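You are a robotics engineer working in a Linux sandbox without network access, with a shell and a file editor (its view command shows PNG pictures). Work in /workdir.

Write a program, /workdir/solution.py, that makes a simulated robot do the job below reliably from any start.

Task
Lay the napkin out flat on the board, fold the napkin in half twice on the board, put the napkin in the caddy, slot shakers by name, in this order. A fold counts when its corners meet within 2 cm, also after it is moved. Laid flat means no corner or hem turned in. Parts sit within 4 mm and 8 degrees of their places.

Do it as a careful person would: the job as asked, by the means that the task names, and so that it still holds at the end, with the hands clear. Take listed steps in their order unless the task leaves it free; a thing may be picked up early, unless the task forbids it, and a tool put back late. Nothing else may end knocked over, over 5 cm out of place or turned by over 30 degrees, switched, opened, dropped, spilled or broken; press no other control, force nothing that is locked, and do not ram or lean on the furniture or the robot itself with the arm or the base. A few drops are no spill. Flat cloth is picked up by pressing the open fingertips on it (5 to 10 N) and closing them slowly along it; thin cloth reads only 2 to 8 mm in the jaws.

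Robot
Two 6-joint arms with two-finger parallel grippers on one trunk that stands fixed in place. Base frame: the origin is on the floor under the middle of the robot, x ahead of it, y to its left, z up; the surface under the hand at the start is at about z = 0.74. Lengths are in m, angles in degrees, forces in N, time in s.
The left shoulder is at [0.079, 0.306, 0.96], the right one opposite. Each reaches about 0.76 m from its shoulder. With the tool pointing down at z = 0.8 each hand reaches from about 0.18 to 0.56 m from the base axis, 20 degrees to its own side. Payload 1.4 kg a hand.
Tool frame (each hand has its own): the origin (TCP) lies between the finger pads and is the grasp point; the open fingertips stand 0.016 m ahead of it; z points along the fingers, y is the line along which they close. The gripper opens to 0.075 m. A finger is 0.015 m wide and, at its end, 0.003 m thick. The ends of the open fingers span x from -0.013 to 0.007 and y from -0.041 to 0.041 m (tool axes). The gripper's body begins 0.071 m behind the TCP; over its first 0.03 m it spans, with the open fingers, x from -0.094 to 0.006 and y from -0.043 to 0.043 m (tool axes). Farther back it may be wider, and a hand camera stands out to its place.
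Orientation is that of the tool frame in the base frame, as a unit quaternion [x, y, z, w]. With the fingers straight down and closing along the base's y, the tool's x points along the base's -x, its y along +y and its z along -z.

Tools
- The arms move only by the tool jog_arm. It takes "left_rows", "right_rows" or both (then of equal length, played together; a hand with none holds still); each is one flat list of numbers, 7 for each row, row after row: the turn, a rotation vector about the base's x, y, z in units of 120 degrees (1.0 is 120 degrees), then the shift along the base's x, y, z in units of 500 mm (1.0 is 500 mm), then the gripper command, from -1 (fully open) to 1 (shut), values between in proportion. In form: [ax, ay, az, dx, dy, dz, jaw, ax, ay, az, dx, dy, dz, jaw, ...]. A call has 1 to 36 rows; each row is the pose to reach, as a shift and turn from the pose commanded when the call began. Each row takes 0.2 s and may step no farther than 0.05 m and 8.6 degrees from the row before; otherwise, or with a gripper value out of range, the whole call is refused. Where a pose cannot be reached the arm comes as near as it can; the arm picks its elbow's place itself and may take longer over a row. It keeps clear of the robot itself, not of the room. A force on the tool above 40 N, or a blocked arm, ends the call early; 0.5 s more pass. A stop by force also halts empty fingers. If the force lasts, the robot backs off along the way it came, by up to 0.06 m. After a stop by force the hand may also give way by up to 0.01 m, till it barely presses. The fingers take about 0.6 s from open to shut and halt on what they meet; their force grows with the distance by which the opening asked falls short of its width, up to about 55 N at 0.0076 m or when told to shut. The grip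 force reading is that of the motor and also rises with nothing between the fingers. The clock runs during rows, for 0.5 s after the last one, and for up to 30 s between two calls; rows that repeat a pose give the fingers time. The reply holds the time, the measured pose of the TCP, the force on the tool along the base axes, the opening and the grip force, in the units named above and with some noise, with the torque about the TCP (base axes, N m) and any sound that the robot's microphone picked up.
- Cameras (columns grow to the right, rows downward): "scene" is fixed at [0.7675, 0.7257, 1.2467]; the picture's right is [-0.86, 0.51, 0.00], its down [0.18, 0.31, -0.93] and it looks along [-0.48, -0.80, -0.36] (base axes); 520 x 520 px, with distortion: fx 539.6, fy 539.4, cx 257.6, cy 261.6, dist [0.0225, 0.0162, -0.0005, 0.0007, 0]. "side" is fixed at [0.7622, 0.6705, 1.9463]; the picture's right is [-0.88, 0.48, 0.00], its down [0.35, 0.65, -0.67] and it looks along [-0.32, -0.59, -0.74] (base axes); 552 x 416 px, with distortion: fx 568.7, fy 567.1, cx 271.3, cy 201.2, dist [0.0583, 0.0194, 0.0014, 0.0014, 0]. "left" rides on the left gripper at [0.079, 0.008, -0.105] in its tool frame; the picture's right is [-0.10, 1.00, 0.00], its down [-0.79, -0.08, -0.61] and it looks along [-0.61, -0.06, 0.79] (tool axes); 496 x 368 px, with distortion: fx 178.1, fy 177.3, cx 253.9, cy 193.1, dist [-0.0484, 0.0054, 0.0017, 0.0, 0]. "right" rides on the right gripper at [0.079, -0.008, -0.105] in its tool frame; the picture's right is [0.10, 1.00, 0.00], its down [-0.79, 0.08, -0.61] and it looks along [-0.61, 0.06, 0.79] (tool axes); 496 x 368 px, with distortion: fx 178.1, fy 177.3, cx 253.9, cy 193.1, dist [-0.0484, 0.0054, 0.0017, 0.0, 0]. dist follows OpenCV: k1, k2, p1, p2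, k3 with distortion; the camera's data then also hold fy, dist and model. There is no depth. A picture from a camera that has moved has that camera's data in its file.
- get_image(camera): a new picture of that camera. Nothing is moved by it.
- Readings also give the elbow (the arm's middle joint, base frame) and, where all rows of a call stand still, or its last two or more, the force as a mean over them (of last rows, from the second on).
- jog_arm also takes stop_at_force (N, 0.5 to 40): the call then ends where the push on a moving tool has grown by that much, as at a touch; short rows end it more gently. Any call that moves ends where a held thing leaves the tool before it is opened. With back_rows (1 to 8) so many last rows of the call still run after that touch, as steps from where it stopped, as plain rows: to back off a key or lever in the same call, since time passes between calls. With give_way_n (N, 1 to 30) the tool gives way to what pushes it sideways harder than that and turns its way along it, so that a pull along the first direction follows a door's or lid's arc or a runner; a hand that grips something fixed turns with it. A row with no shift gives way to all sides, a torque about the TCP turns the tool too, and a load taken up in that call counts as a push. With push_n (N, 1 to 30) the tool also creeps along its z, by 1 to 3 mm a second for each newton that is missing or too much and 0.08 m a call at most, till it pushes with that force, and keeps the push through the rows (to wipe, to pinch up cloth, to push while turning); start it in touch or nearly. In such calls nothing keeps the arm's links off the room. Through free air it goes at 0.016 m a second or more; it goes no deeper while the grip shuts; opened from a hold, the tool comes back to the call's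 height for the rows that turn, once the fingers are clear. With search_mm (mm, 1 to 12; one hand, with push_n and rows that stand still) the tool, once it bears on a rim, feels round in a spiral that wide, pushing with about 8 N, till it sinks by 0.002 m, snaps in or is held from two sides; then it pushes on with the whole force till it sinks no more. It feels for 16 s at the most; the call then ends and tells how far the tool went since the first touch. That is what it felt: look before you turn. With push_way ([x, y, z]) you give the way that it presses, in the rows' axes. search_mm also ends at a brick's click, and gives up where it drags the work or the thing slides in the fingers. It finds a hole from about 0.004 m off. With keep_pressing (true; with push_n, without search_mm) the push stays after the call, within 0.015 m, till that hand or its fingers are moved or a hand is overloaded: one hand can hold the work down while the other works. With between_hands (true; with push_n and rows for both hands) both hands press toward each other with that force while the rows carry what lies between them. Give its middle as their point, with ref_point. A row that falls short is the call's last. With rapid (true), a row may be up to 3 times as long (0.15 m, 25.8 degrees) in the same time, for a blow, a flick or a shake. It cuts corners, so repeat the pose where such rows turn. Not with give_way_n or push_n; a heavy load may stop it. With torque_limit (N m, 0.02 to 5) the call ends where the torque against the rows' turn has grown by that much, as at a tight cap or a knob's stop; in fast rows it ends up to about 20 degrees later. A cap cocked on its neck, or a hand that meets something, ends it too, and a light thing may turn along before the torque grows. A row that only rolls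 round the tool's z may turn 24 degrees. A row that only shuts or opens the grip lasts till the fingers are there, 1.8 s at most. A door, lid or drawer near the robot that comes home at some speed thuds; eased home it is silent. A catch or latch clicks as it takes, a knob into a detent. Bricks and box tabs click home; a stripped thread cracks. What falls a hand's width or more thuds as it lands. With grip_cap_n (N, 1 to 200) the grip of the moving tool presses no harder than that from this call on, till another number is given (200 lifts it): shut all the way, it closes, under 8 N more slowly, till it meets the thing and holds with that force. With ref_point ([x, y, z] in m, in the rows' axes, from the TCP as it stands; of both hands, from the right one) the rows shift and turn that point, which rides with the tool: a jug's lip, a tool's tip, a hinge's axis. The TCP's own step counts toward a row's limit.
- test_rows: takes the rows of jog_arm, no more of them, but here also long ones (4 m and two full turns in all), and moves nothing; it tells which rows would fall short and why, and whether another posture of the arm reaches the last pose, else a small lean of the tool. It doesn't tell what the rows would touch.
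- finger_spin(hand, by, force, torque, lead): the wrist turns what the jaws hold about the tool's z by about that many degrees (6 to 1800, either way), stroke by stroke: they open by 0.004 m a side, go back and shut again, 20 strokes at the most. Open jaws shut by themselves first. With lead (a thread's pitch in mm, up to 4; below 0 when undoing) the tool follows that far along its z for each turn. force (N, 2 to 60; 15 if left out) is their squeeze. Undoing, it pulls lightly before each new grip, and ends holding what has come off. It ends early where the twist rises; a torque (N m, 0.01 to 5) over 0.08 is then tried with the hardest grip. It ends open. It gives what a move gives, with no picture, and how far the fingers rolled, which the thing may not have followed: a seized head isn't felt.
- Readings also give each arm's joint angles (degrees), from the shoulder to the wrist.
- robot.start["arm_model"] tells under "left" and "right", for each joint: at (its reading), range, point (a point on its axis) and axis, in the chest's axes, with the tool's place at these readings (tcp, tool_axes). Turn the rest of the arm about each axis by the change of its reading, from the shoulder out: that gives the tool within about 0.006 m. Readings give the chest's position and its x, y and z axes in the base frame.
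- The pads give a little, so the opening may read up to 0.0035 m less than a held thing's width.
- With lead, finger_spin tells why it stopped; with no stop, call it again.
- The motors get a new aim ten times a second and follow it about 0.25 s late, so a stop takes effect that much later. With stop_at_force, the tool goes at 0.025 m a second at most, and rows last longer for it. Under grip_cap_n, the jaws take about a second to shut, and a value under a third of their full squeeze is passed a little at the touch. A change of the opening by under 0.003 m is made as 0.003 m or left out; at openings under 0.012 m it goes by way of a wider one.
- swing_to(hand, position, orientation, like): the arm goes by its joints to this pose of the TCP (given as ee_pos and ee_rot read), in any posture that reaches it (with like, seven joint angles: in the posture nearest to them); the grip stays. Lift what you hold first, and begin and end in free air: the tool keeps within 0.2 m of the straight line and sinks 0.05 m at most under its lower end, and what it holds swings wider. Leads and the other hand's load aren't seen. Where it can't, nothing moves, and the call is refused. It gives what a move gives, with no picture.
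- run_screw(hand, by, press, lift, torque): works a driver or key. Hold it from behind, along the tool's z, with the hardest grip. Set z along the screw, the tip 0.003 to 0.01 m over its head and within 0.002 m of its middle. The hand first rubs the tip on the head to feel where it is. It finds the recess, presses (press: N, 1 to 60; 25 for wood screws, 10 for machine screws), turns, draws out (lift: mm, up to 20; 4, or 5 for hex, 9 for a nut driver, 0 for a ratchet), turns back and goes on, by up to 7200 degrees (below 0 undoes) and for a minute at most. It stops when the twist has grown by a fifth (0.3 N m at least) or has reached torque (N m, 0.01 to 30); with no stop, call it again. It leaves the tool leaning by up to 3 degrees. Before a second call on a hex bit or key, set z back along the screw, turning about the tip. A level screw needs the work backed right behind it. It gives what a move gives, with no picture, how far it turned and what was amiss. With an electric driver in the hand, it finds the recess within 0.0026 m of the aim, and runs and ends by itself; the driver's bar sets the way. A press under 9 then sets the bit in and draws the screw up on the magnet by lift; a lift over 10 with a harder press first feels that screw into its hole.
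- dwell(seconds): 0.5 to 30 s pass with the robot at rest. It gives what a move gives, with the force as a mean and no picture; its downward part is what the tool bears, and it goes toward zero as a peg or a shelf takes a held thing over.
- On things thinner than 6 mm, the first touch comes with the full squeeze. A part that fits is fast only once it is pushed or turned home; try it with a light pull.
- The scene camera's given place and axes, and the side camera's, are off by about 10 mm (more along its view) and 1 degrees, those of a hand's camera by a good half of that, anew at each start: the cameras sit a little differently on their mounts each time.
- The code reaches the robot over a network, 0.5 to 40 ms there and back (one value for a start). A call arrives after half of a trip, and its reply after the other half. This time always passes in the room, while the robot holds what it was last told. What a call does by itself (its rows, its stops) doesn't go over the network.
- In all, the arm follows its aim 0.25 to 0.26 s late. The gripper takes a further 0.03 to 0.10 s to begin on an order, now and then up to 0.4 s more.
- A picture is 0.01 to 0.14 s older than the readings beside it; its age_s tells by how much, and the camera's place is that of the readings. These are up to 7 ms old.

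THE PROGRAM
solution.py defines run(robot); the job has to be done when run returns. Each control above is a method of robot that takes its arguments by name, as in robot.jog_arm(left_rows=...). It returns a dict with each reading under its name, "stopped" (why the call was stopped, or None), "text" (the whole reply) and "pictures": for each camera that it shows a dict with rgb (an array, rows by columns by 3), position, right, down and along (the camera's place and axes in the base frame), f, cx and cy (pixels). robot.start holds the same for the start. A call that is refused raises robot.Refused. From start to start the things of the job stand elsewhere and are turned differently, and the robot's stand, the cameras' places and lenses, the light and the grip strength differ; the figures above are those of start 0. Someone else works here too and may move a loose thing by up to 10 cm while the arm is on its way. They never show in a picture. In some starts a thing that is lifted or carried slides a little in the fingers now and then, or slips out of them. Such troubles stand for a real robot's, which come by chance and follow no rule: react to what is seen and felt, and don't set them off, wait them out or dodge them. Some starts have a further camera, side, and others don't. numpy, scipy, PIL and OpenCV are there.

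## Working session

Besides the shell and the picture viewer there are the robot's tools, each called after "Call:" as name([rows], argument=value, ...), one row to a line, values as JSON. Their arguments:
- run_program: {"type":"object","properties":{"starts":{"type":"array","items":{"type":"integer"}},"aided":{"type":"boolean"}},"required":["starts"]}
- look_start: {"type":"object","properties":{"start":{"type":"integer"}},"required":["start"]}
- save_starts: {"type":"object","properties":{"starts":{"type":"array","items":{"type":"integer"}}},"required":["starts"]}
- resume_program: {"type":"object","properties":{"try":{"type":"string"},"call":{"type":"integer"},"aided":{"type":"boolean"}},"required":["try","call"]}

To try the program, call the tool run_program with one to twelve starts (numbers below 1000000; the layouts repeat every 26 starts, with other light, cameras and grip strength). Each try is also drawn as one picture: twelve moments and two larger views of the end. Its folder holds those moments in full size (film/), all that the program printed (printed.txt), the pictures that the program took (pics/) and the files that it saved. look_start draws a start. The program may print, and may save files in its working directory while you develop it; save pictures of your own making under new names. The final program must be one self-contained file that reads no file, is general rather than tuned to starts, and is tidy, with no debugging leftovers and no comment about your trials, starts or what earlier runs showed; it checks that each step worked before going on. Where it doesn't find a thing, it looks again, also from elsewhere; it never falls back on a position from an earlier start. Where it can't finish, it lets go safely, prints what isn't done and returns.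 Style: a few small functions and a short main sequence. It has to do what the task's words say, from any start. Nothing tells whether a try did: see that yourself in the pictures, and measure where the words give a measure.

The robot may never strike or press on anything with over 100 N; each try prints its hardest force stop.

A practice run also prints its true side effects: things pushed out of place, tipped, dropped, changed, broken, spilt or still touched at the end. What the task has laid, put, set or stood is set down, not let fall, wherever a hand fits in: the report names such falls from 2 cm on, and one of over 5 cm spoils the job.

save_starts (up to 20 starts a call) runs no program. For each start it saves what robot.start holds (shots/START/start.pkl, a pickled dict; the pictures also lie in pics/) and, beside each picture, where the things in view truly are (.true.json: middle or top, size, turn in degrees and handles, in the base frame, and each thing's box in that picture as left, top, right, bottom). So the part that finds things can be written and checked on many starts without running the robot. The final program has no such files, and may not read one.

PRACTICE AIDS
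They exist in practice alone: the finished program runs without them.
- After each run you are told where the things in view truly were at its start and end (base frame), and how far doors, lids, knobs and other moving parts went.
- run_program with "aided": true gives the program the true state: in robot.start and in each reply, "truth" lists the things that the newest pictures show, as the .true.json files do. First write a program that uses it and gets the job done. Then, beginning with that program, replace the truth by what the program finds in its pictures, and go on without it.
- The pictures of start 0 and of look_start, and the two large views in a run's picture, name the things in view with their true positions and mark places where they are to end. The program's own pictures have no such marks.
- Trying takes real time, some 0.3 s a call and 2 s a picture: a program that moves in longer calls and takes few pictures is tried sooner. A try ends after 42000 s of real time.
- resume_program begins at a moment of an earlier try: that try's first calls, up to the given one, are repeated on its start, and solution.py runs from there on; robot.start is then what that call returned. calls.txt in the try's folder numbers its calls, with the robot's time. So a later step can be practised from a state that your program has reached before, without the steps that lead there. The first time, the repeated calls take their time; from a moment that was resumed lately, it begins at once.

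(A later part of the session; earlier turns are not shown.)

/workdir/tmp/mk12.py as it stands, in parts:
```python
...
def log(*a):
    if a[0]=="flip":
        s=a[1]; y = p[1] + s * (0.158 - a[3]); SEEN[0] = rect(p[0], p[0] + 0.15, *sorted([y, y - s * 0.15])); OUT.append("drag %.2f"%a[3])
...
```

```bash
cd /workdir; cat exp/wrap.py | cut -c1-250; for s in 1962 1931 1963 2186; do echo == $s; grep -E 'heldA|heldE|top2|strip ' runs/106_start$s/log.txt | cut -c1-250; done; ls runs/106_start1962 | tr '\n' ' '
```

```text
AID = [True]
def note(rig, tag, views, napkin=None, point=None):
    C = None
    line = ""
    if SPY[0].truth:
        C = truth("napkin", "own_corners"); B = board_top(rig)[:3, 3]
        err = [int(1000 * np.linalg.norm((C - p)[:, :2], axis=1).min()) for p in napkin.corners] if napkin else None
        line = "z%s open %.2f err %s" % (((C - B)[:, 2] * 1000).round().astype(int), truth("napkin", "lies_open"), np.array(err))
    if napkin: log("@" + tag[:6], line, "A%.2f" % napkin.area, (napkin.sides() * 1000).astype(int), "b%s" % np.array([int(1000 * napkin.bluntness(k)) for k in range(4)]))
    pickle.dump(dict(views=[dict(v.__dict__, rgb=v.rgb.astype(np.float16), free=v.free.astype(np.uint8)) for v in views], state=rig.world.state, C=C, open=truth("napkin", "lies_open") if C is not None else 0), open("k%03d_%s.pkl" % (SPY[0].n, tag), "
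    z = BOARD_Z if point is None else point[2]
    g = Grid(board_top(rig)[:3, 3] if point is None else point, (0.44, 0.44) if point is None else (0.3, 0.3), 0.001); P = [g.picture(v, z + 0.002) for v in views]
    w = [s * (1e-6 + np.exp(-np.linalg.norm(g.xy - v.place[:2] - [0.05, 0], axis=-1) / 0.01 + 20)) for (c, s), v in zip(P, views)]
    im = np.clip(sum(c * k[..., None] for (c, s), k in zip(P, w)) / (sum(w)[..., None] + 1e-12), 0, 255).astype(np.uint8)[..., ::-1].copy()
    for c in [] if C is None else C: cv2.circle(im, tuple(int(k) for k in g.cell(c)[::-1]), 4, (0, 255, 0), 1)
    for c in napkin.corners if napkin else []: cv2.circle(im, tuple(int(k) for k in g.cell(c)[::-1]), 2, (255, 255, 0), -1)
    cv2.imwrite("s%03d_%s.png" % (SPY[0].n, tag), im[::-1, ::-1]); checkpoint(rig)
TAG = ["start"]
_nob = napkin_on_board
def napkin_on_board(rig, views):
    n = _nob(rig, views); RIG[:] = [rig]; note(rig, TAG[0], views, n); return n
_pick_up = pick_up
def pick_up(rig, pinches, *a, **k):
    ok = _pick_up(rig, pinches, *a, **k)
    log("pick", ok, [(h[0], "t%d" % round(np.degrees(np.arccos(-p.pose(rig, h)[2, 2]))), ((rig.tip(h) - p.middle - p.drift * p.bite)[:2] * 1000).round().astype(int).tolist(), rig.gap(h)) for h, p in pinches.items()])
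    return ok
def tagged(name):
    f = globals()[name]
    def g(*a, **k):
        TAG[0] = name[:11]; return f(*a, **k)
    globals()[name] = g
for name in ("draw_corners_out", "unroll_corner", "fold_by_corners", "push_away", "draw_into_caddy"): tagged(name)

PAR = dict(left_pinch=('push', 0.027), right_pinch=('pleat',), left=(-0.002, 0.003, 0), right=(-0.004, 0.003, 0), d1=0.027, d2=0.032, slope2=0.002, spring=0.9, h=0.012,
           path=[(-0.09, 0.335), (-0.065, 0.3), (0.005, 0.255), (0.13, 0.14), (0.09, 0.13), (0.04, 0.1)],
           carry=[(-0.06, 0.12, 0.049), (-0.01, 0.01, 0.034), (0.09, -0.09, 0.014)])
def snap2(tag, cam="scene"):
    im = SPY[0].get_image(camera=cam)["pictures"][cam]
    if cam != "scene":
        return cv2.imwrite("s%03d_%s.png" % (SPY[0].n, tag), cv2.resize(im["rgb"][10:330, 94:414], (440, 440))[..., ::-1])
    v = View(im); u = v.project(truth("napkin", "own_corners").mean(0) + 0.02 * UP).astype(int)
    a = np.pad(im["rgb"], ((120, 120), (120, 120), (0, 0)))[u[1]:u[1] + 240, u[0]:u[0] + 240]
    if a.size: cv2.imwrite("s%03d_%s.png" % (SPY[0].n, tag), cv2.resize(a, (440, 440))[..., ::-1])
def probe(tag):
    rig = RIG[0]; snap2("p" + tag); C = truth("napkin", "own_corners"); B = board_top(rig)[:3, 3]
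    log("#" + tag, ((C - B) * 1000).round().astype(int).tolist(), "tips", [((rig.tip(h) - B) * 1000).round().astype(int).tolist() for h in HANDS], [rig.gap(h) for h in HANDS]); return C
def result(rig, tag):
    C = truth_now(rig); D = ((C - board_top(rig)[:3, 3]) * 1000).round().astype(int)
    order = min(([0, 1, 2, 3], [0, 3, 1, 2], [0, 2, 1, 3]), key=lambda o: np.linalg.norm(D[o[0]] - D[o[1]]) + np.linalg.norm(D[o[2]] - D[o[3]]))
    log("=" + tag, D.tolist(), "pairs", [(D[order[k]] - D[order[k + 1]]).tolist() for k in (0, 2)], "spread", spread(C), "open", truth("napkin", "lies_open"), "top", int(1000 * (truth("napkin", "top_z") - BOARD_Z)))

def shaker_truth(rig):
    SPY[0].get_image(camera="scene"); return {t["name"].split()[0]: t for t in SPY[0].truth if t["name"].endswith("shaker")}
def in_caddy(p):
    c = [t for t in SPY[0].truth + SPY[0].start.get("truth", []) if t["name"] == "caddy"][0]; o = np.array(c["top"]) + [0.036, 0, -0.006] if "top" in c else np.array(c["centre"]) - [0, 0, 0.015]
    return np.array(p) - o
def held_truth():
    S = [t for t in SPY[0].truth if t["name"].endswith("shaker")]
    t = max(S, key=lambda t: t["centre"][2]) if HELD[0] is None else ([t for t in S if t["name"].startswith(HELD[0])] or [None])[0]
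    return t and (t["name"][:3], (in_caddy(t["centre"]) * 1000).round().astype(int).tolist(), t["tilt"])
HELD = [None]
def aligned(rig, hand, miss):
    if SPY[0].truth: log("  miss", (miss * 1000).round(1), "true", held_truth(), "gap", rig.gap(hand))
def pressed(rig, hand, h):
    snap2("pressed", hand)
    if SPY[0].truth: log("  pressed %.1f" % (h * 1000), "true", held_truth(), "F", rig.reading[hand + "_contact_force"])
def taken(rig, hand, tilt, name):
    HELD[0] = name; log("taken", hand, tilt, name, hand and rig.gap(hand), hand and hand in rig.loads and (rig.loads[hand][8:].mean(0) * 1000).round(1)); checkpoint(rig)
_look = Rig.look
def look(self, hand, rough=False):
    v = _look(self, hand, rough)
    if TAG[0] == "shakers":
        pickle.dump(dict(view=dict(v.__dict__, rgb=v.rgb.astype(np.float16), free=v.free.astype(np.uint8)), state=self.world.state, hand=hand, truth=SPY[0].truth, load=self.loads.get(hand)), open("v%03d.pkl" % SPY[0].n, "wb"))
    return v
Rig.look = look
_cbp = cap_by_parallax
def cap_by_parallax(views, near):
    r = _cbp(views, near); log("  cap", None if r is None else ((r - near) * 1000).round(1), None if r is None else round(r[2], 3)); return r
def stage(rig, name, f, *a):
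    try: return f(rig, *a)
    except Unfinished as e: log("UNFINISHED", name, e)
def saved_napkin(rig, run, call):
    import glob
    views = []
    for d in pickle.load(open(glob.glob("/workdir/runs/%s_start%d/k%03d_*.pkl" % (run, START, call))[0], "rb"))["views"]:
        v = View.__new__(View); v.__dict__.update(d, rgb=d["rgb"].astype(np.float32), free=d["free"].astype(np.float32)); views.append(v)
    return _nob(rig, views)
def at_call(robot, run, call):
    rig = restore(robot, "/workdir/runs/%s_start%d/cp%03d.pkl" % (run, START, call), START)[0]; log("clock", time.strftime("%H:%M:%S")); return rig
== 1962
[93 132s] @strip z[1 1 1 2] open 0.52 err [146   2   0 153] A0.50 [145 312 153 325] b[ 0  4  0 -1]
[94 132s] =strip [[-147, -150, 1], [-150, 165, 1], [-159, 152, 1], [-145, -148, 2]] pairs [[-2, -2, -1], [9, 13, 0]] spread 315 open 0.52 top 13
[101 151s] #heldA [[-157, -134, 1], [-133, 184, 1], [-149, 176, 1], [-155, -130, 2]] tips [[-250, 726, 207], [-136, 162, 3]] [0.0396, 0.0016]
[112 166s] #heldE [[-156, -135, 1], [-130, 184, 1], [-145, 173, 2], [-155, -131, 2]] tips [[-20, 158, 6], [-133, 158, 7]] [0.0023, 0.0016]
[115 169s] #top2 [[-164, -93, 1], [-37, 193, 1], [-163, 123, 128], [-163, -89, 2]] tips [[-34, 139, 120], [-146, 116, 135]] [0.0023, 0.0016]
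== 1931
[154 223s] @strip z[1 1 3 1] open 0.52 err [147   1   3 149] A0.50 [145 307 149 326] b[ 1  0  5 -2]
[155 223s] =strip [[-70, -201, 1], [-86, 115, 1], [-90, 107, 3], [-74, -191, 1]] pairs [[4, -10, 0], [4, 8, -2]] spread 316 open 0.52 top 14
[165 237s] #heldA [[-80, -189, 1], [-71, 131, 1], [-83, 119, 10], [-82, -178, 1]] tips [[-133, 516, 208], [-75, 110, 2]] [0.0391, 0.0017]
[176 251s] #heldE [[-76, -183, 1], [-63, 139, 1], [-83, 121, 8], [-79, -173, 1]] tips [[46, 114, 4], [-71, 112, 3]] [0.0027, 0.0017]
[179 254s] #top2 [[-74, -137, 1], [44, 98, 35], [-86, 86, 141], [-77, -126, 1]] tips [[38, 89, 131], [-77, 77, 133]] [0.0024, 0.0017]
== 1963
[89 126s] @strip z[1 1 7 3] open 0.51 err [147   1   0 152] A0.49 [147 312 155 325] b[0 4 0 0]
[90 126s] =strip [[-109, -144, 1], [-116, 171, 1], [-125, 153, 7], [-106, -140, 3]] pairs [[-3, -4, -2], [9, 18, -6]] spread 315 open 0.51 top 14
[97 137s] #heldA [[-110, -140, 1], [-112, 167, 1], [-115, 169, 0], [-110, -132, 2]] tips [[-169, 776, 206], [-107, 162, 3]] [0.0389, 0.0022]
[105 150s] #heldE [[-112, -135, 1], [-106, 169, 4], [-108, 172, 2], [-112, -127, 2]] tips [[16, 167, 4], [-101, 164, 8]] [0.0022, 0.0022]
[108 153s] #top2 [[-128, -98, 1], [-118, 137, 133], [-121, 140, 131], [-129, -90, 2]] tips [[-1, 149, 122], [-112, 131, 139]] [0.0022, 0.0022]
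== 2186
[95 139s] @strip z[1 1 1 8] open 0.49 err [148   2   4 131] A0.48 [149 310 138 331] b[0 4 0 0]
[96 139s] =strip [[-122, -133, 1], [-128, 181, 1], [-129, 170, 1], [-124, -131, 8]] pairs [[2, -2, -7], [1, 11, 0]] spread 314 open 0.49 top 17
[106 152s] #heldA [[-123, -128, 6], [-133, 166, 1], [-136, 156, 1], [-119, -124, 22]] tips [[-118, -127, 4], [-237, -597, 207]] [0.0022, 0.0451]
[117 166s] #heldE [[-121, -130, 7], [-134, 159, 1], [-135, 148, 1], [-125, -123, 20]] tips [[-115, -129, 4], [-2, -115, 4]] [0.0022, 0.0022]
[120 169s] #top2 [[-132, -94, 133], [-124, 102, 1], [-126, 92, 1], [-134, -84, 146]] tips [[-126, -92, 130], [-24, -103, 132]] [0.0022, 0.0022]
calls.pkl calls.txt cp017.pkl cp028.pkl cp041.pkl cp052.pkl cp065.pkl cp079.pkl cp082.pkl cp093.pkl cp117.pkl cp138.pkl film film.png k017_start.pkl k028_draw_corner.pkl k041_draw_corner.pkl k052_draw_corner.pkl k065_draw_corner.pkl k079_fold_by_cor.pkl k082_fold_by_cor.pkl k093_strip.pkl k117_fold2.pkl k138_square.pkl log.txt pics printed.txt s017_start.png s028_draw_corner.png s041_draw_corner.png s052_draw_corner.png s065_draw_corner.png s079_fold_by_cor.png s082_fold_by_cor.png s087_pplaced.png s093_strip.png s101_pheldA.png s112_pheldE.png s113_heldE.png s115_ptop2.png s117_fold2.png s119_plow.png s121_pdownE.png s122_downE.png s127_pfreeE.png s129_pdownA.png s130_downA.png s132_popened.png s138_square.png solution.py 
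```

```bash
cd /workdir; grep -l "carried" runs/*/log.txt | while read f; do echo "== $f"; grep -E '\] (=|#carried)' $f | tail -3 | cut -c1-230; done 2>/dev/null | head -70
```

```text
== runs/094_start10/log.txt
[245 313s] =square [[-65, 118, 9], [-104, 108, 1], [-78, 133, 1], [-53, 122, 18]] pairs [[-12, -4, -9], [-26, -25, 0]] spread 55 open 0.24 top 34
[257 335s] #carried [[-82, -334, -13], [-130, -323, -11], [-120, -313, -15], [-85, -337, -13]] tips [[-128, 626, 208], [24, -451, -6]] [0.0441, 0.0023]
[263 347s] =caddy [[-83, -332, -14], [-130, -322, -11], [-121, -311, -15], [-87, -334, -14]] pairs [[4, 2, 0], [-9, -11, 4]] spread 48 open 0.24 top 16
== runs/094_start12/log.txt
[234 322s] =square [[-145, 106, 5], [-188, 82, 1], [-166, 112, 6], [-138, 95, 12]] pairs [[-7, 11, -7], [-22, -30, -5]] spread 52 open 0.22 top 34
[245 343s] #carried [[-67, -335, -7], [-114, -316, -15], [-88, -304, -10], [-66, -347, -2]] tips [[-247, 727, 207], [15, -452, -7]] [0.0439, 0.002]
[251 350s] =caddy [[-73, -328, -7], [-119, -310, -15], [-91, -298, -10], [-72, -340, -2]] pairs [[-1, 12, -5], [-28, -12, -5]] spread 57 open 0.25 top 16
== runs/094_start13/log.txt
[205 261s] =square [[-95, 148, 1], [-115, 123, 1], [-81, 175, 6], [-91, 134, 15]] pairs [[-14, -27, -5], [-24, -11, -14]] spread 62 open 0.27 top 28
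[216 282s] #carried [[-81, -303, -13], [-95, -310, -15], [-49, -272, -10], [-67, -322, -6]] tips [[-163, 779, 206], [42, -445, -5]] [0.0443, 0.0018]
[222 289s] =caddy [[-82, -302, -13], [-95, -309, -15], [-49, -271, -10], [-68, -320, -6]] pairs [[13, 7, 2], [19, 49, -4]] spread 59 open 0.28 top 11
== runs/094_start2/log.txt
[167 268s] =square [[-199, -97, 1], [3, 89, 1], [-28, 79, 1], [-120, -41, 1]] pairs [[-79, -56, 0], [31, 10, 0]] spread 275 open 0.45 top 30
[178 289s] #carried [[-186, -400, 11], [-50, -247, -13], [-76, -266, -15], [-123, -344, -15]] tips [[-236, 429, 213], [15, -439, -7]] [0.0, 0.0019]
[184 296s] =caddy [[-185, -400, 11], [-51, -247, -13], [-77, -265, -15], [-123, -344, -15]] pairs [[-62, -56, 26], [26, 18, 2]] spread 204 open 0.37 top 23
== runs/094_start21/log.txt
[326 430s] =square [[8, 43, 4], [-24, 47, 4], [-2, 79, 8], [1, 20, 11]] pairs [[7, 23, -7], [-22, -32, -4]] spread 59 open 0.27 top 26
[338 451s] #carried [[-38, -300, -13], [-69, -277, -11], [-44, -253, -8], [-48, -315, -11]] tips [[-81, 583, 208], [29, -439, -5]] [0.0438, 0.0024]
[343 456s] =caddy [[-38, -300, -13], [-69, -277, -11], [-44, -253, -8], [-49, -315, -11]] pairs [[11, 15, -2], [-25, -24, -3]] spread 62 open 0.28 top 11
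== runs/094_start7/log.txt
[223 318s] =square [[-96, -66, 1], [-71, -15, 6], [-46, -13, 7], [-80, -76, 13]] pairs [[-16, 10, -12], [-25, -2, -1]] spread 73 open 0.28 top 23
[231 336s] #carried [[-115, -320, -15], [-65, -269, -10], [-46, -271, -7], [-98, -333, -10]] tips [[-134, 516, 208], [28, -454, -6]] [0.0439, 0.0019]
[237 343s] =caddy [[-117, -318, -15], [-64, -268, -10], [-45, -270, -7], [-100, -331, -10]] pairs [[-17, 13, -5], [-19, 2, -3]] spread 86 open 0.3 top 7
== runs/094_start9/log.txt
[254 339s] =square [[-65, -71, 25], [-125, -71, 2], [-110, -67, 3], [-43, -63, 9]] pairs [[-22, -8, 16], [-15, -4, -1]] spread 82 open 0.24 top 36
[264 358s] #carried [[-50, -331, 15], [-99, -284, -15], [-80, -259, -10], [-35, -326, -6]] tips [[-168, 373, 206], [40, -447, -9]] [0.0, 0.0018]
[270 365s] =caddy [[-55, -323, 16], [-101, -278, -15], [-81, -253, -10], [-38, -319, -8]] pairs [[-17, -4, 24], [-20, -25, -5]] spread 78 open 0.25 top 19
```

```bash
cd /workdir; python3 - <<'E'
import glob,re,collections
T=collections.defaultdict(list)
for f in glob.glob('runs/*/log.txt'):
    r=int(f.split('/')[1][:3]); s=int(f.split('start')[1].split('/')[0])
    if r<93: continue
    m=re.search(r'\[\d+ (\d+)s\] FLAT',open(f).read())
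    T[s%26].append(int(m.group(1)) if m else None)
for k in sorted(T): print(k,T[k][-14:])
E
cat tmp/mock.py tmp/mk12.py | cut -c1-220; cat exp/base.py dev/debug.py | cut -c1-220; cat parts/50_napkin_sight.py
```

```text
2 [100, 100, 101, 98, 95, 96, 100, 100, 98, 98, 95, 98, None, None]
5 [165]
7 [90, None, 171, 152]
9 [225]
10 [164, None, 162, None]
12 [151, 92]
13 [150, 87, 141, 86]
14 [282]
21 [297]
"""Ideal kinematic stand-in for the robot: catches errors and tells leans and misses."""
import glob, pickle, json, sys, os, time
for f in sorted(glob.glob('/workdir/parts/*.py')): exec(open(f).read())
np.set_printoptions(suppress=True, linewidth=200, precision=3)
def log(*a): VERB and print("   ", *a)
VERB = 0
def probe(tag):
    r = RIG[0]; OUT.append("%s[%s]" % (tag, " ".join("%s%d" % (h[0], round(np.degrees(np.arccos(min(1, -r.tool(h)[2, 2]))))) + ("!%d" % (1000 * r.robot.miss[h]) if r.robot.miss[h] > 0.002 else "") for h in HANDS)))
    r.robot.miss = dict.fromkeys(HANDS, 0)
def snap2(*a): pass
class Fake:
    def __init__(s, k):
        s.start = pickle.load(open(f'/workdir/shots/{k}/start.pkl', 'rb')); s.r = dict(s.start); s.miss = dict.fromkeys(HANDS, 0); s.t = 0
        s.arms = {h: Arm(s.start["arm_model"][h], s.start["chest position"]) for h in HANDS}
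    def jog_arm(s, **kw):
        s.r = dict(s.r, stopped=None, text="")
        for h in HANDS:
            if h + "_rows" in kw:
                rows = np.reshape(kw[h + "_rows"], (-1, 7)); assert len(rows) <= 36; A = pose(s.r[h + "_ee_pos"], Rotation.from_quat(s.r[h + "_ee_rot"]).as_matrix()); n = len(rows)
                for row in rows[::-3][::-1]:
                    T = nudged(A, np.r_[row[3:6] * 0.5, np.radians(row[:3] * 120)]); q, m = s.arms[h].solve(T); s.miss[h] = max(s.miss[h], m)
                if "push_n" in kw: T[2, 3] -= apply(T, TIP)[2] - BOARD_Z
                s.r[h + "_ee_pos"], s.r[h + "_ee_rot"] = T[:3, 3], Rotation.from_matrix(T[:3, :3]).as_quat()
                s.r[h + "_joint angles"] = np.insert(np.degrees(q), 2, 0); s.r[h + "_finger_gap"] = max((1 - row[6]) / 2 * 0.075, 0.003)
        s.t += 0.2 * n + 0.5
        return s.r
    def test_rows(s, **kw): return dict(text="every row is in reach")
RIG = []; OUT = []
def make(k):
    rig = Rig(Fake(k)); T = {}; RIG[:] = [rig]; OUT[:] = []
    for f in glob.glob(f'/workdir/shots/{k}/pics/*.true.json'):
        for t in json.load(open(f))['things']: T.setdefault(t['name'], t)
    c = np.array(T['caddy'].get('top', T['caddy'].get('centre'))); c[0] += 0.036 * ('top' in T['caddy']); b = T['board'].get('top', T['board'].get('centre'))
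    rig.world.reset("board", b); rig.world.reset("caddy", c); rig.look = lambda *a, **k: None; rig.things = T
    return rig
def rect(x0, x1, y0, y1):
    g = Grid(((x0 + x1) / 2, (y0 + y1) / 2), (0.5, 0.5), 0.001)
    return Napkin((g.xy[..., 0] > x0) & (g.xy[..., 0] < x1) & (g.xy[..., 1] > y0) & (g.xy[..., 1] < y1), g, BOARD_Z)
SEEN = [None]
def napkin_on_board(rig, views): return SEEN[0]
exec(open('/workdir/tmp/mock.py').read())
exec(open('/workdir/exp/p13.py').read())
def truth(*a): return np.zeros((4,3))
def log(*a):
    if a[0]=="flip":
        s=a[1]; y = p[1] + s * (0.158 - a[3]); SEEN[0] = rect(p[0], p[0] + 0.15, *sorted([y, y - s * 0.15])); OUT.append("drag %.2f"%a[3])
for k in map(int, sys.argv[2:]):
    rig = make(k); V = eval("dict(%s)" % sys.argv[1]); B = board_top(rig)[:3, 3]
    p = strip_place(rig)
    strip = rect(p[0], p[0] + 0.15, p[1] - 0.158, p[1] + 0.158)
    fold_again(rig, strip, V); print(k, B[:2], p[:2], "%.0fs" % rig.robot.t, *OUT[:-1])
X, Y = np.eye(3)[:2]
START = int(os.getcwd().split("start")[-1].split("_")[0]) if "start" in os.getcwd() else 0
def state(rig, tag, cams=()):
    for c in cams or ("scene",):
        im = SPY[0].get_image(camera=c)["pictures"][c]["rgb"]
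        if cams: cv2.imwrite("s%03d_%s_%s.png" % (SPY[0].n, tag, c), im[..., ::-1])
    C = truth("napkin", "own_corners"); B = truth("board", "top")
    d = lambda i, j: int(round(1000 * np.linalg.norm(C[i] - C[j])))
    log("@" + tag, ((C - B) * 1000).round().astype(int).tolist(), "sides", [d(0, 1), d(1, 2), d(2, 3), d(3, 0)], "diag", [d(0, 2), d(1, 3)],
        "open", truth("napkin", "lies_open"), "top", int(1000 * (truth("napkin", "top_z") - BOARD_Z)))
    return C
def resumed(robot, run, k):
    import glob
    return restore(robot, sorted(glob.glob("/workdir/runs/%s_start%d/cp*.pkl" % (run, START)))[k], START)[0]
def variant():
    L = open("/workdir/tmp/queue.txt").read().split("\n"); open("/workdir/tmp/queue.txt", "w").write("\n".join(L[1:]))
    log("variant", L[0]); return eval("dict(" + L[0] + ")")
def spread(C):
    return int(1000 * max(np.linalg.norm(a - b) for a in C for b in C))

def truth_now(rig):
    SPY[0].get_image(camera="scene"); return truth("napkin", "own_corners")
def pairs(rig, tag):
    """corners relative to the board, in the order far-left, near-left, near-right, far-right of the flat napkin"""
    C = truth_now(rig)[[1, 2, 3, 0]]; D = ((C - board_top(rig)[:3, 3]) * 1000).round().astype(int)
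    log("#" + tag, D.tolist(), "L", (D[0] - D[1]).tolist(), "R", (D[3] - D[2]).tolist(), "spread", spread(C)); return C


# ---- development only
import pickle, os, time, sys, traceback
np.set_printoptions(suppress=True, linewidth=200, precision=3)
class Spy:
    def __init__(s, robot):
        s.r, s.start, s.Refused, s.n = robot, robot.start, robot.Refused, 0
        s.truth = robot.start.get("truth"); s.calls = []; s.t = 0; s.boards = [t for t in s.truth or [] if t["name"] == "board"]
    def __getattr__(s, name):
        def call(**kw):
            if s.t > CAP[0]: raise TimeoutError("cap")
            r = getattr(s.r, name)(**kw); s.n += 1; s.t = r.get("t", s.t)
            if r.get("truth"): s.truth = r["truth"]
            s.boards = s.boards or [t for t in s.truth or [] if t["name"] == "board"]
            if r.get("stopped"): log("STOPPED", r["stopped"])
            for k in r:
                if "out of reach" in k or "short" in k: log(k, r[k])
            s.calls.append((name, kw, {k: v for k, v in r.items() if k != "pictures"}))
            return r
        return call
SPY = [None]; CAP = [1500]
def log(*a):
    with open("log.txt", "a") as f: print("[%d %.0fs]" % (SPY[0].n, SPY[0].t), *a, file=f)
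def truth(name, key="centre"):
    v = np.array([t[key] for t in SPY[0].truth if t["name"] == name and key in t][0])
    if RIG and key in ("centre", "top", "own_corners", "corners"):
        b = [t for t in SPY[0].boards if "yaw" in t][0]
        v = apply(RIG[0].world.frame("board") @ np.linalg.inv(pose([*b.get("top", b.get("centre"))[:2], TABLE_Z], turn(np.radians(b["yaw"] + 90) * UP))), v)
    return v
RIG = []; LIGHT = [None]
def snap(tag, cams=("scene",)):
    for c in cams:
        if c in ("side",) and c not in SIDE: continue
        im = SPY[0].get_image(camera=c)["pictures"][c]["rgb"]
        cv2.imwrite("s%03d_%s_%s.png" % (SPY[0].n, tag, c), im[..., ::-1])
    t = [t for t in SPY[0].truth or [] if t["name"] == "napkin"]
    if t: log("snap", tag, t[0]["own_corners"], {k: v for k, v in t[0].items() if k not in ("own_corners", "corners", "name")})
SIDE = ["side"]
def keep(tag, obj):
    pickle.dump(obj.__dict__ if isinstance(obj, View) else obj, open("k%03d_%s.pkl" % (SPY[0].n, tag), "wb"))
def checkpoint(rig, **extra):
    pickle.dump(({k: v for k, v in rig.__dict__.items() if k not in ("robot", "world")}, rig.world.state, rig.world.covariance, dict(extra, start=LIGHT[0], boards=SPY[0].boards)), open("cp%03d.pkl" % SPY[0].n, "wb"))
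    log("checkpoint")
def restore(robot, path, start):
    class R0: pass
    d, state, covariance, extra = pickle.load(open(path, "rb"))
    r0 = R0(); r0.start = extra.get("start") or pickle.load(open("/workdir/shots/%d/start.pkl" % start, "rb")); LIGHT[0] = dict(r0.start, pictures={})
    rig = Rig(r0); rig.world.state, rig.world.covariance = state, covariance
    if extra.get("boards"): SPY[0].boards = extra["boards"]
    rig.__dict__.update(d); rig.robot = robot
    RIG[:] = [rig]
    if 'left_ee_pos' in robot.start: rig.reading = robot.start
    return rig, extra
def run(robot):
    SPY[0] = Spy(robot); LIGHT[0] = dict(robot.start, pictures={})
    try: experiment(SPY[0])
    except Exception: log(traceback.format_exc())
    finally: pickle.dump(SPY[0].calls, open("calls.pkl", "wb"))


# ---------------------------------------------------------------- seeing the napkin

def disc(radius):
    return cv2.getStructuringElement(cv2.MORPH_ELLIPSE, (2 * radius + 1,) * 2)


def reshape_mask(mask, operation, radius):
    return cv2.morphologyEx(mask.astype(np.uint8), operation, disc(radius)) > 0


def cloth_on_board(rgb, on_board):
    """The share of cloth at each cell of a picture, by how much of the wood's yellow is missing."""
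    red, yellow = tones(rgb)[1:]
    checks = reshape_mask(is_check(rgb) | on_board & (red > 0.2 + 1.5 * np.abs(yellow)), cv2.MORPH_OPEN, 2)
    near = reshape_mask(checks, cv2.MORPH_DILATE, 28)
    yellow = (rgb[..., 1] - rgb[..., 2]) / (rgb[..., 0] + 4)
    if not checks.any() or not (on_board & ~near).any():
        return np.zeros(checks.shape)
    wood, cloth = np.median(yellow[on_board & ~near]), np.median(yellow[checks])
    share = np.clip((wood - yellow) / (wood - cloth), 0, 1)
    return np.where(on_board, share * near, reshape_mask(checks, cv2.MORPH_CLOSE, 14))


class Napkin:
    """The outline of the napkin, in steps of a millimetre, and its four corners, anticlockwise from the far left."""

    def __init__(self, mask, grid, z):
        contours = cv2.findContours(mask.astype(np.uint8), cv2.RETR_EXTERNAL, cv2.CHAIN_APPROX_NONE)[0]
        contour = max(contours, key=cv2.contourArea)
        self.area = cv2.contourArea(contour) * grid.step ** 2 / NAPKIN_SIDE ** 2
        points = ndimage.gaussian_filter1d(grid.place(contour[:, 0, ::-1]), 2, axis=0, mode="wrap")
        run = np.r_[0, np.cumsum(np.linalg.norm(np.diff(points, axis=0), axis=1))]
        marks = np.arange(0, run[-1], 0.001)
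        self.outline = np.c_[np.interp(marks, run, points[:, 0]), np.interp(marks, run, points[:, 1]), np.full(len(marks), z)]
        self.middle = at_height(grid.place(np.argwhere(mask).mean(0)), z)
        self.yaw = wrap(-cv2.minAreaRect(contour)[2], 90)
        self.axis = heading_of(np.linalg.eigh(np.cov(np.argwhere(mask).T))[1][:, 1])
        self.marks = [np.argmax(self.outline @ direction(self.yaw + angle)) for angle in (45, 135, -135, -45)]
        self.corners = self.outline[self.marks]

    def farthest(self, way):
        return self.outline[np.argmax(self.outline @ way)]

    def stretch(self, start, stop):
        return self.outline[np.arange(start, stop) % len(self.outline)]

    def inward(self, k):
        """The way from a corner into the cloth."""
        return unit(self.stretch(self.marks[k] - 50, self.marks[k] + 50).mean(0) - self.corners[k])

    def side_middle(self, k):
        middle = (self.corners[k] + self.corners[(k + 1) % 4]) / 2
        return self.outline[np.linalg.norm(self.outline - middle, axis=1).argmin()]

    def sides(self):
        """The lengths of the left, near, right and far side."""
        return np.linalg.norm(np.roll(self.corners, -1, 0) - self.corners, axis=1)

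    def bluntness(self, k):
        """By how much a corner falls short of the point where its two hems would meet."""
        lines = [cv2.fitLine(self.stretch(self.marks[k] + a, self.marks[k] + b)[:, :2].astype(np.float32),
                             cv2.DIST_L2, 0, 0.01, 0.01).ravel() for a, b in ((-70, -25), (25, 70))]
        steps = np.linalg.lstsq(np.c_[lines[0][:2], -lines[1][:2]], lines[1][2:] - lines[0][2:], rcond=None)[0]
        return (self.corners[k, :2] - lines[0][2:] - steps[0] * lines[0][:2]) @ self.inward(k)[:2]

    def shortfalls(self):
        return np.maximum(NAPKIN_SIDE - self.sides(), 0)

    def flaws(self):
        """How much cloth seems to be missing at each corner."""
        return self.shortfalls() + np.roll(self.shortfalls(), 1) + [2 * abs(self.bluntness(k)) for k in range(4)]

    def is_flat(self):
        return self.area > 0.93 and self.shortfalls().max() < 0.016 and max(map(self.bluntness, range(4))) < 0.01


def napkin_on_board(rig, views):
    board = board_top(rig)
    grid = Grid(board[:3, 3], BOARD_SIZE + 0.2, 0.001)
    on_board = (np.abs((grid.xy - board[:2, 3]) @ board[:2, :2]) < BOARD_SIZE[:2] / 2 - 0.005).all(-1)
    total, weights = np.zeros(grid.shape), np.full(grid.shape, 1e-9)
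    for view in views:
        rgb, seen = grid.picture(view, BOARD_Z + 0.002)
        weight = seen / (((grid.xy - view.place[:2]) ** 2).sum(-1) + (view.place[2] - BOARD_Z) ** 2) ** 2
        total += weight * cloth_on_board(rgb * seen[..., None], on_board & seen)
        weights += weight
    mask = reshape_mask(total / weights > 0.55, cv2.MORPH_OPEN, 3)
    return Napkin(mask, grid, BOARD_Z) if mask.sum() > 8000 else None


def see_napkin(rig):
    """Looks at the near and the far half of the board, with the other hand too if that shows no napkin."""
    rig.world.loosen()
    board = board_top(rig)
    hand = rig.nearer(board[:3, 3])
    for hand in (hand, other(hand)):
        rig.openings[hand] = 0.0
        napkin = napkin_on_board(rig, [rig.look_at(hand, apply(board, x * AHEAD), 0.96, 0) for x in (-0.085, 0.09)])
        if napkin:
            return napkin
    raise Unfinished("the napkin is not to be seen on the board")
```

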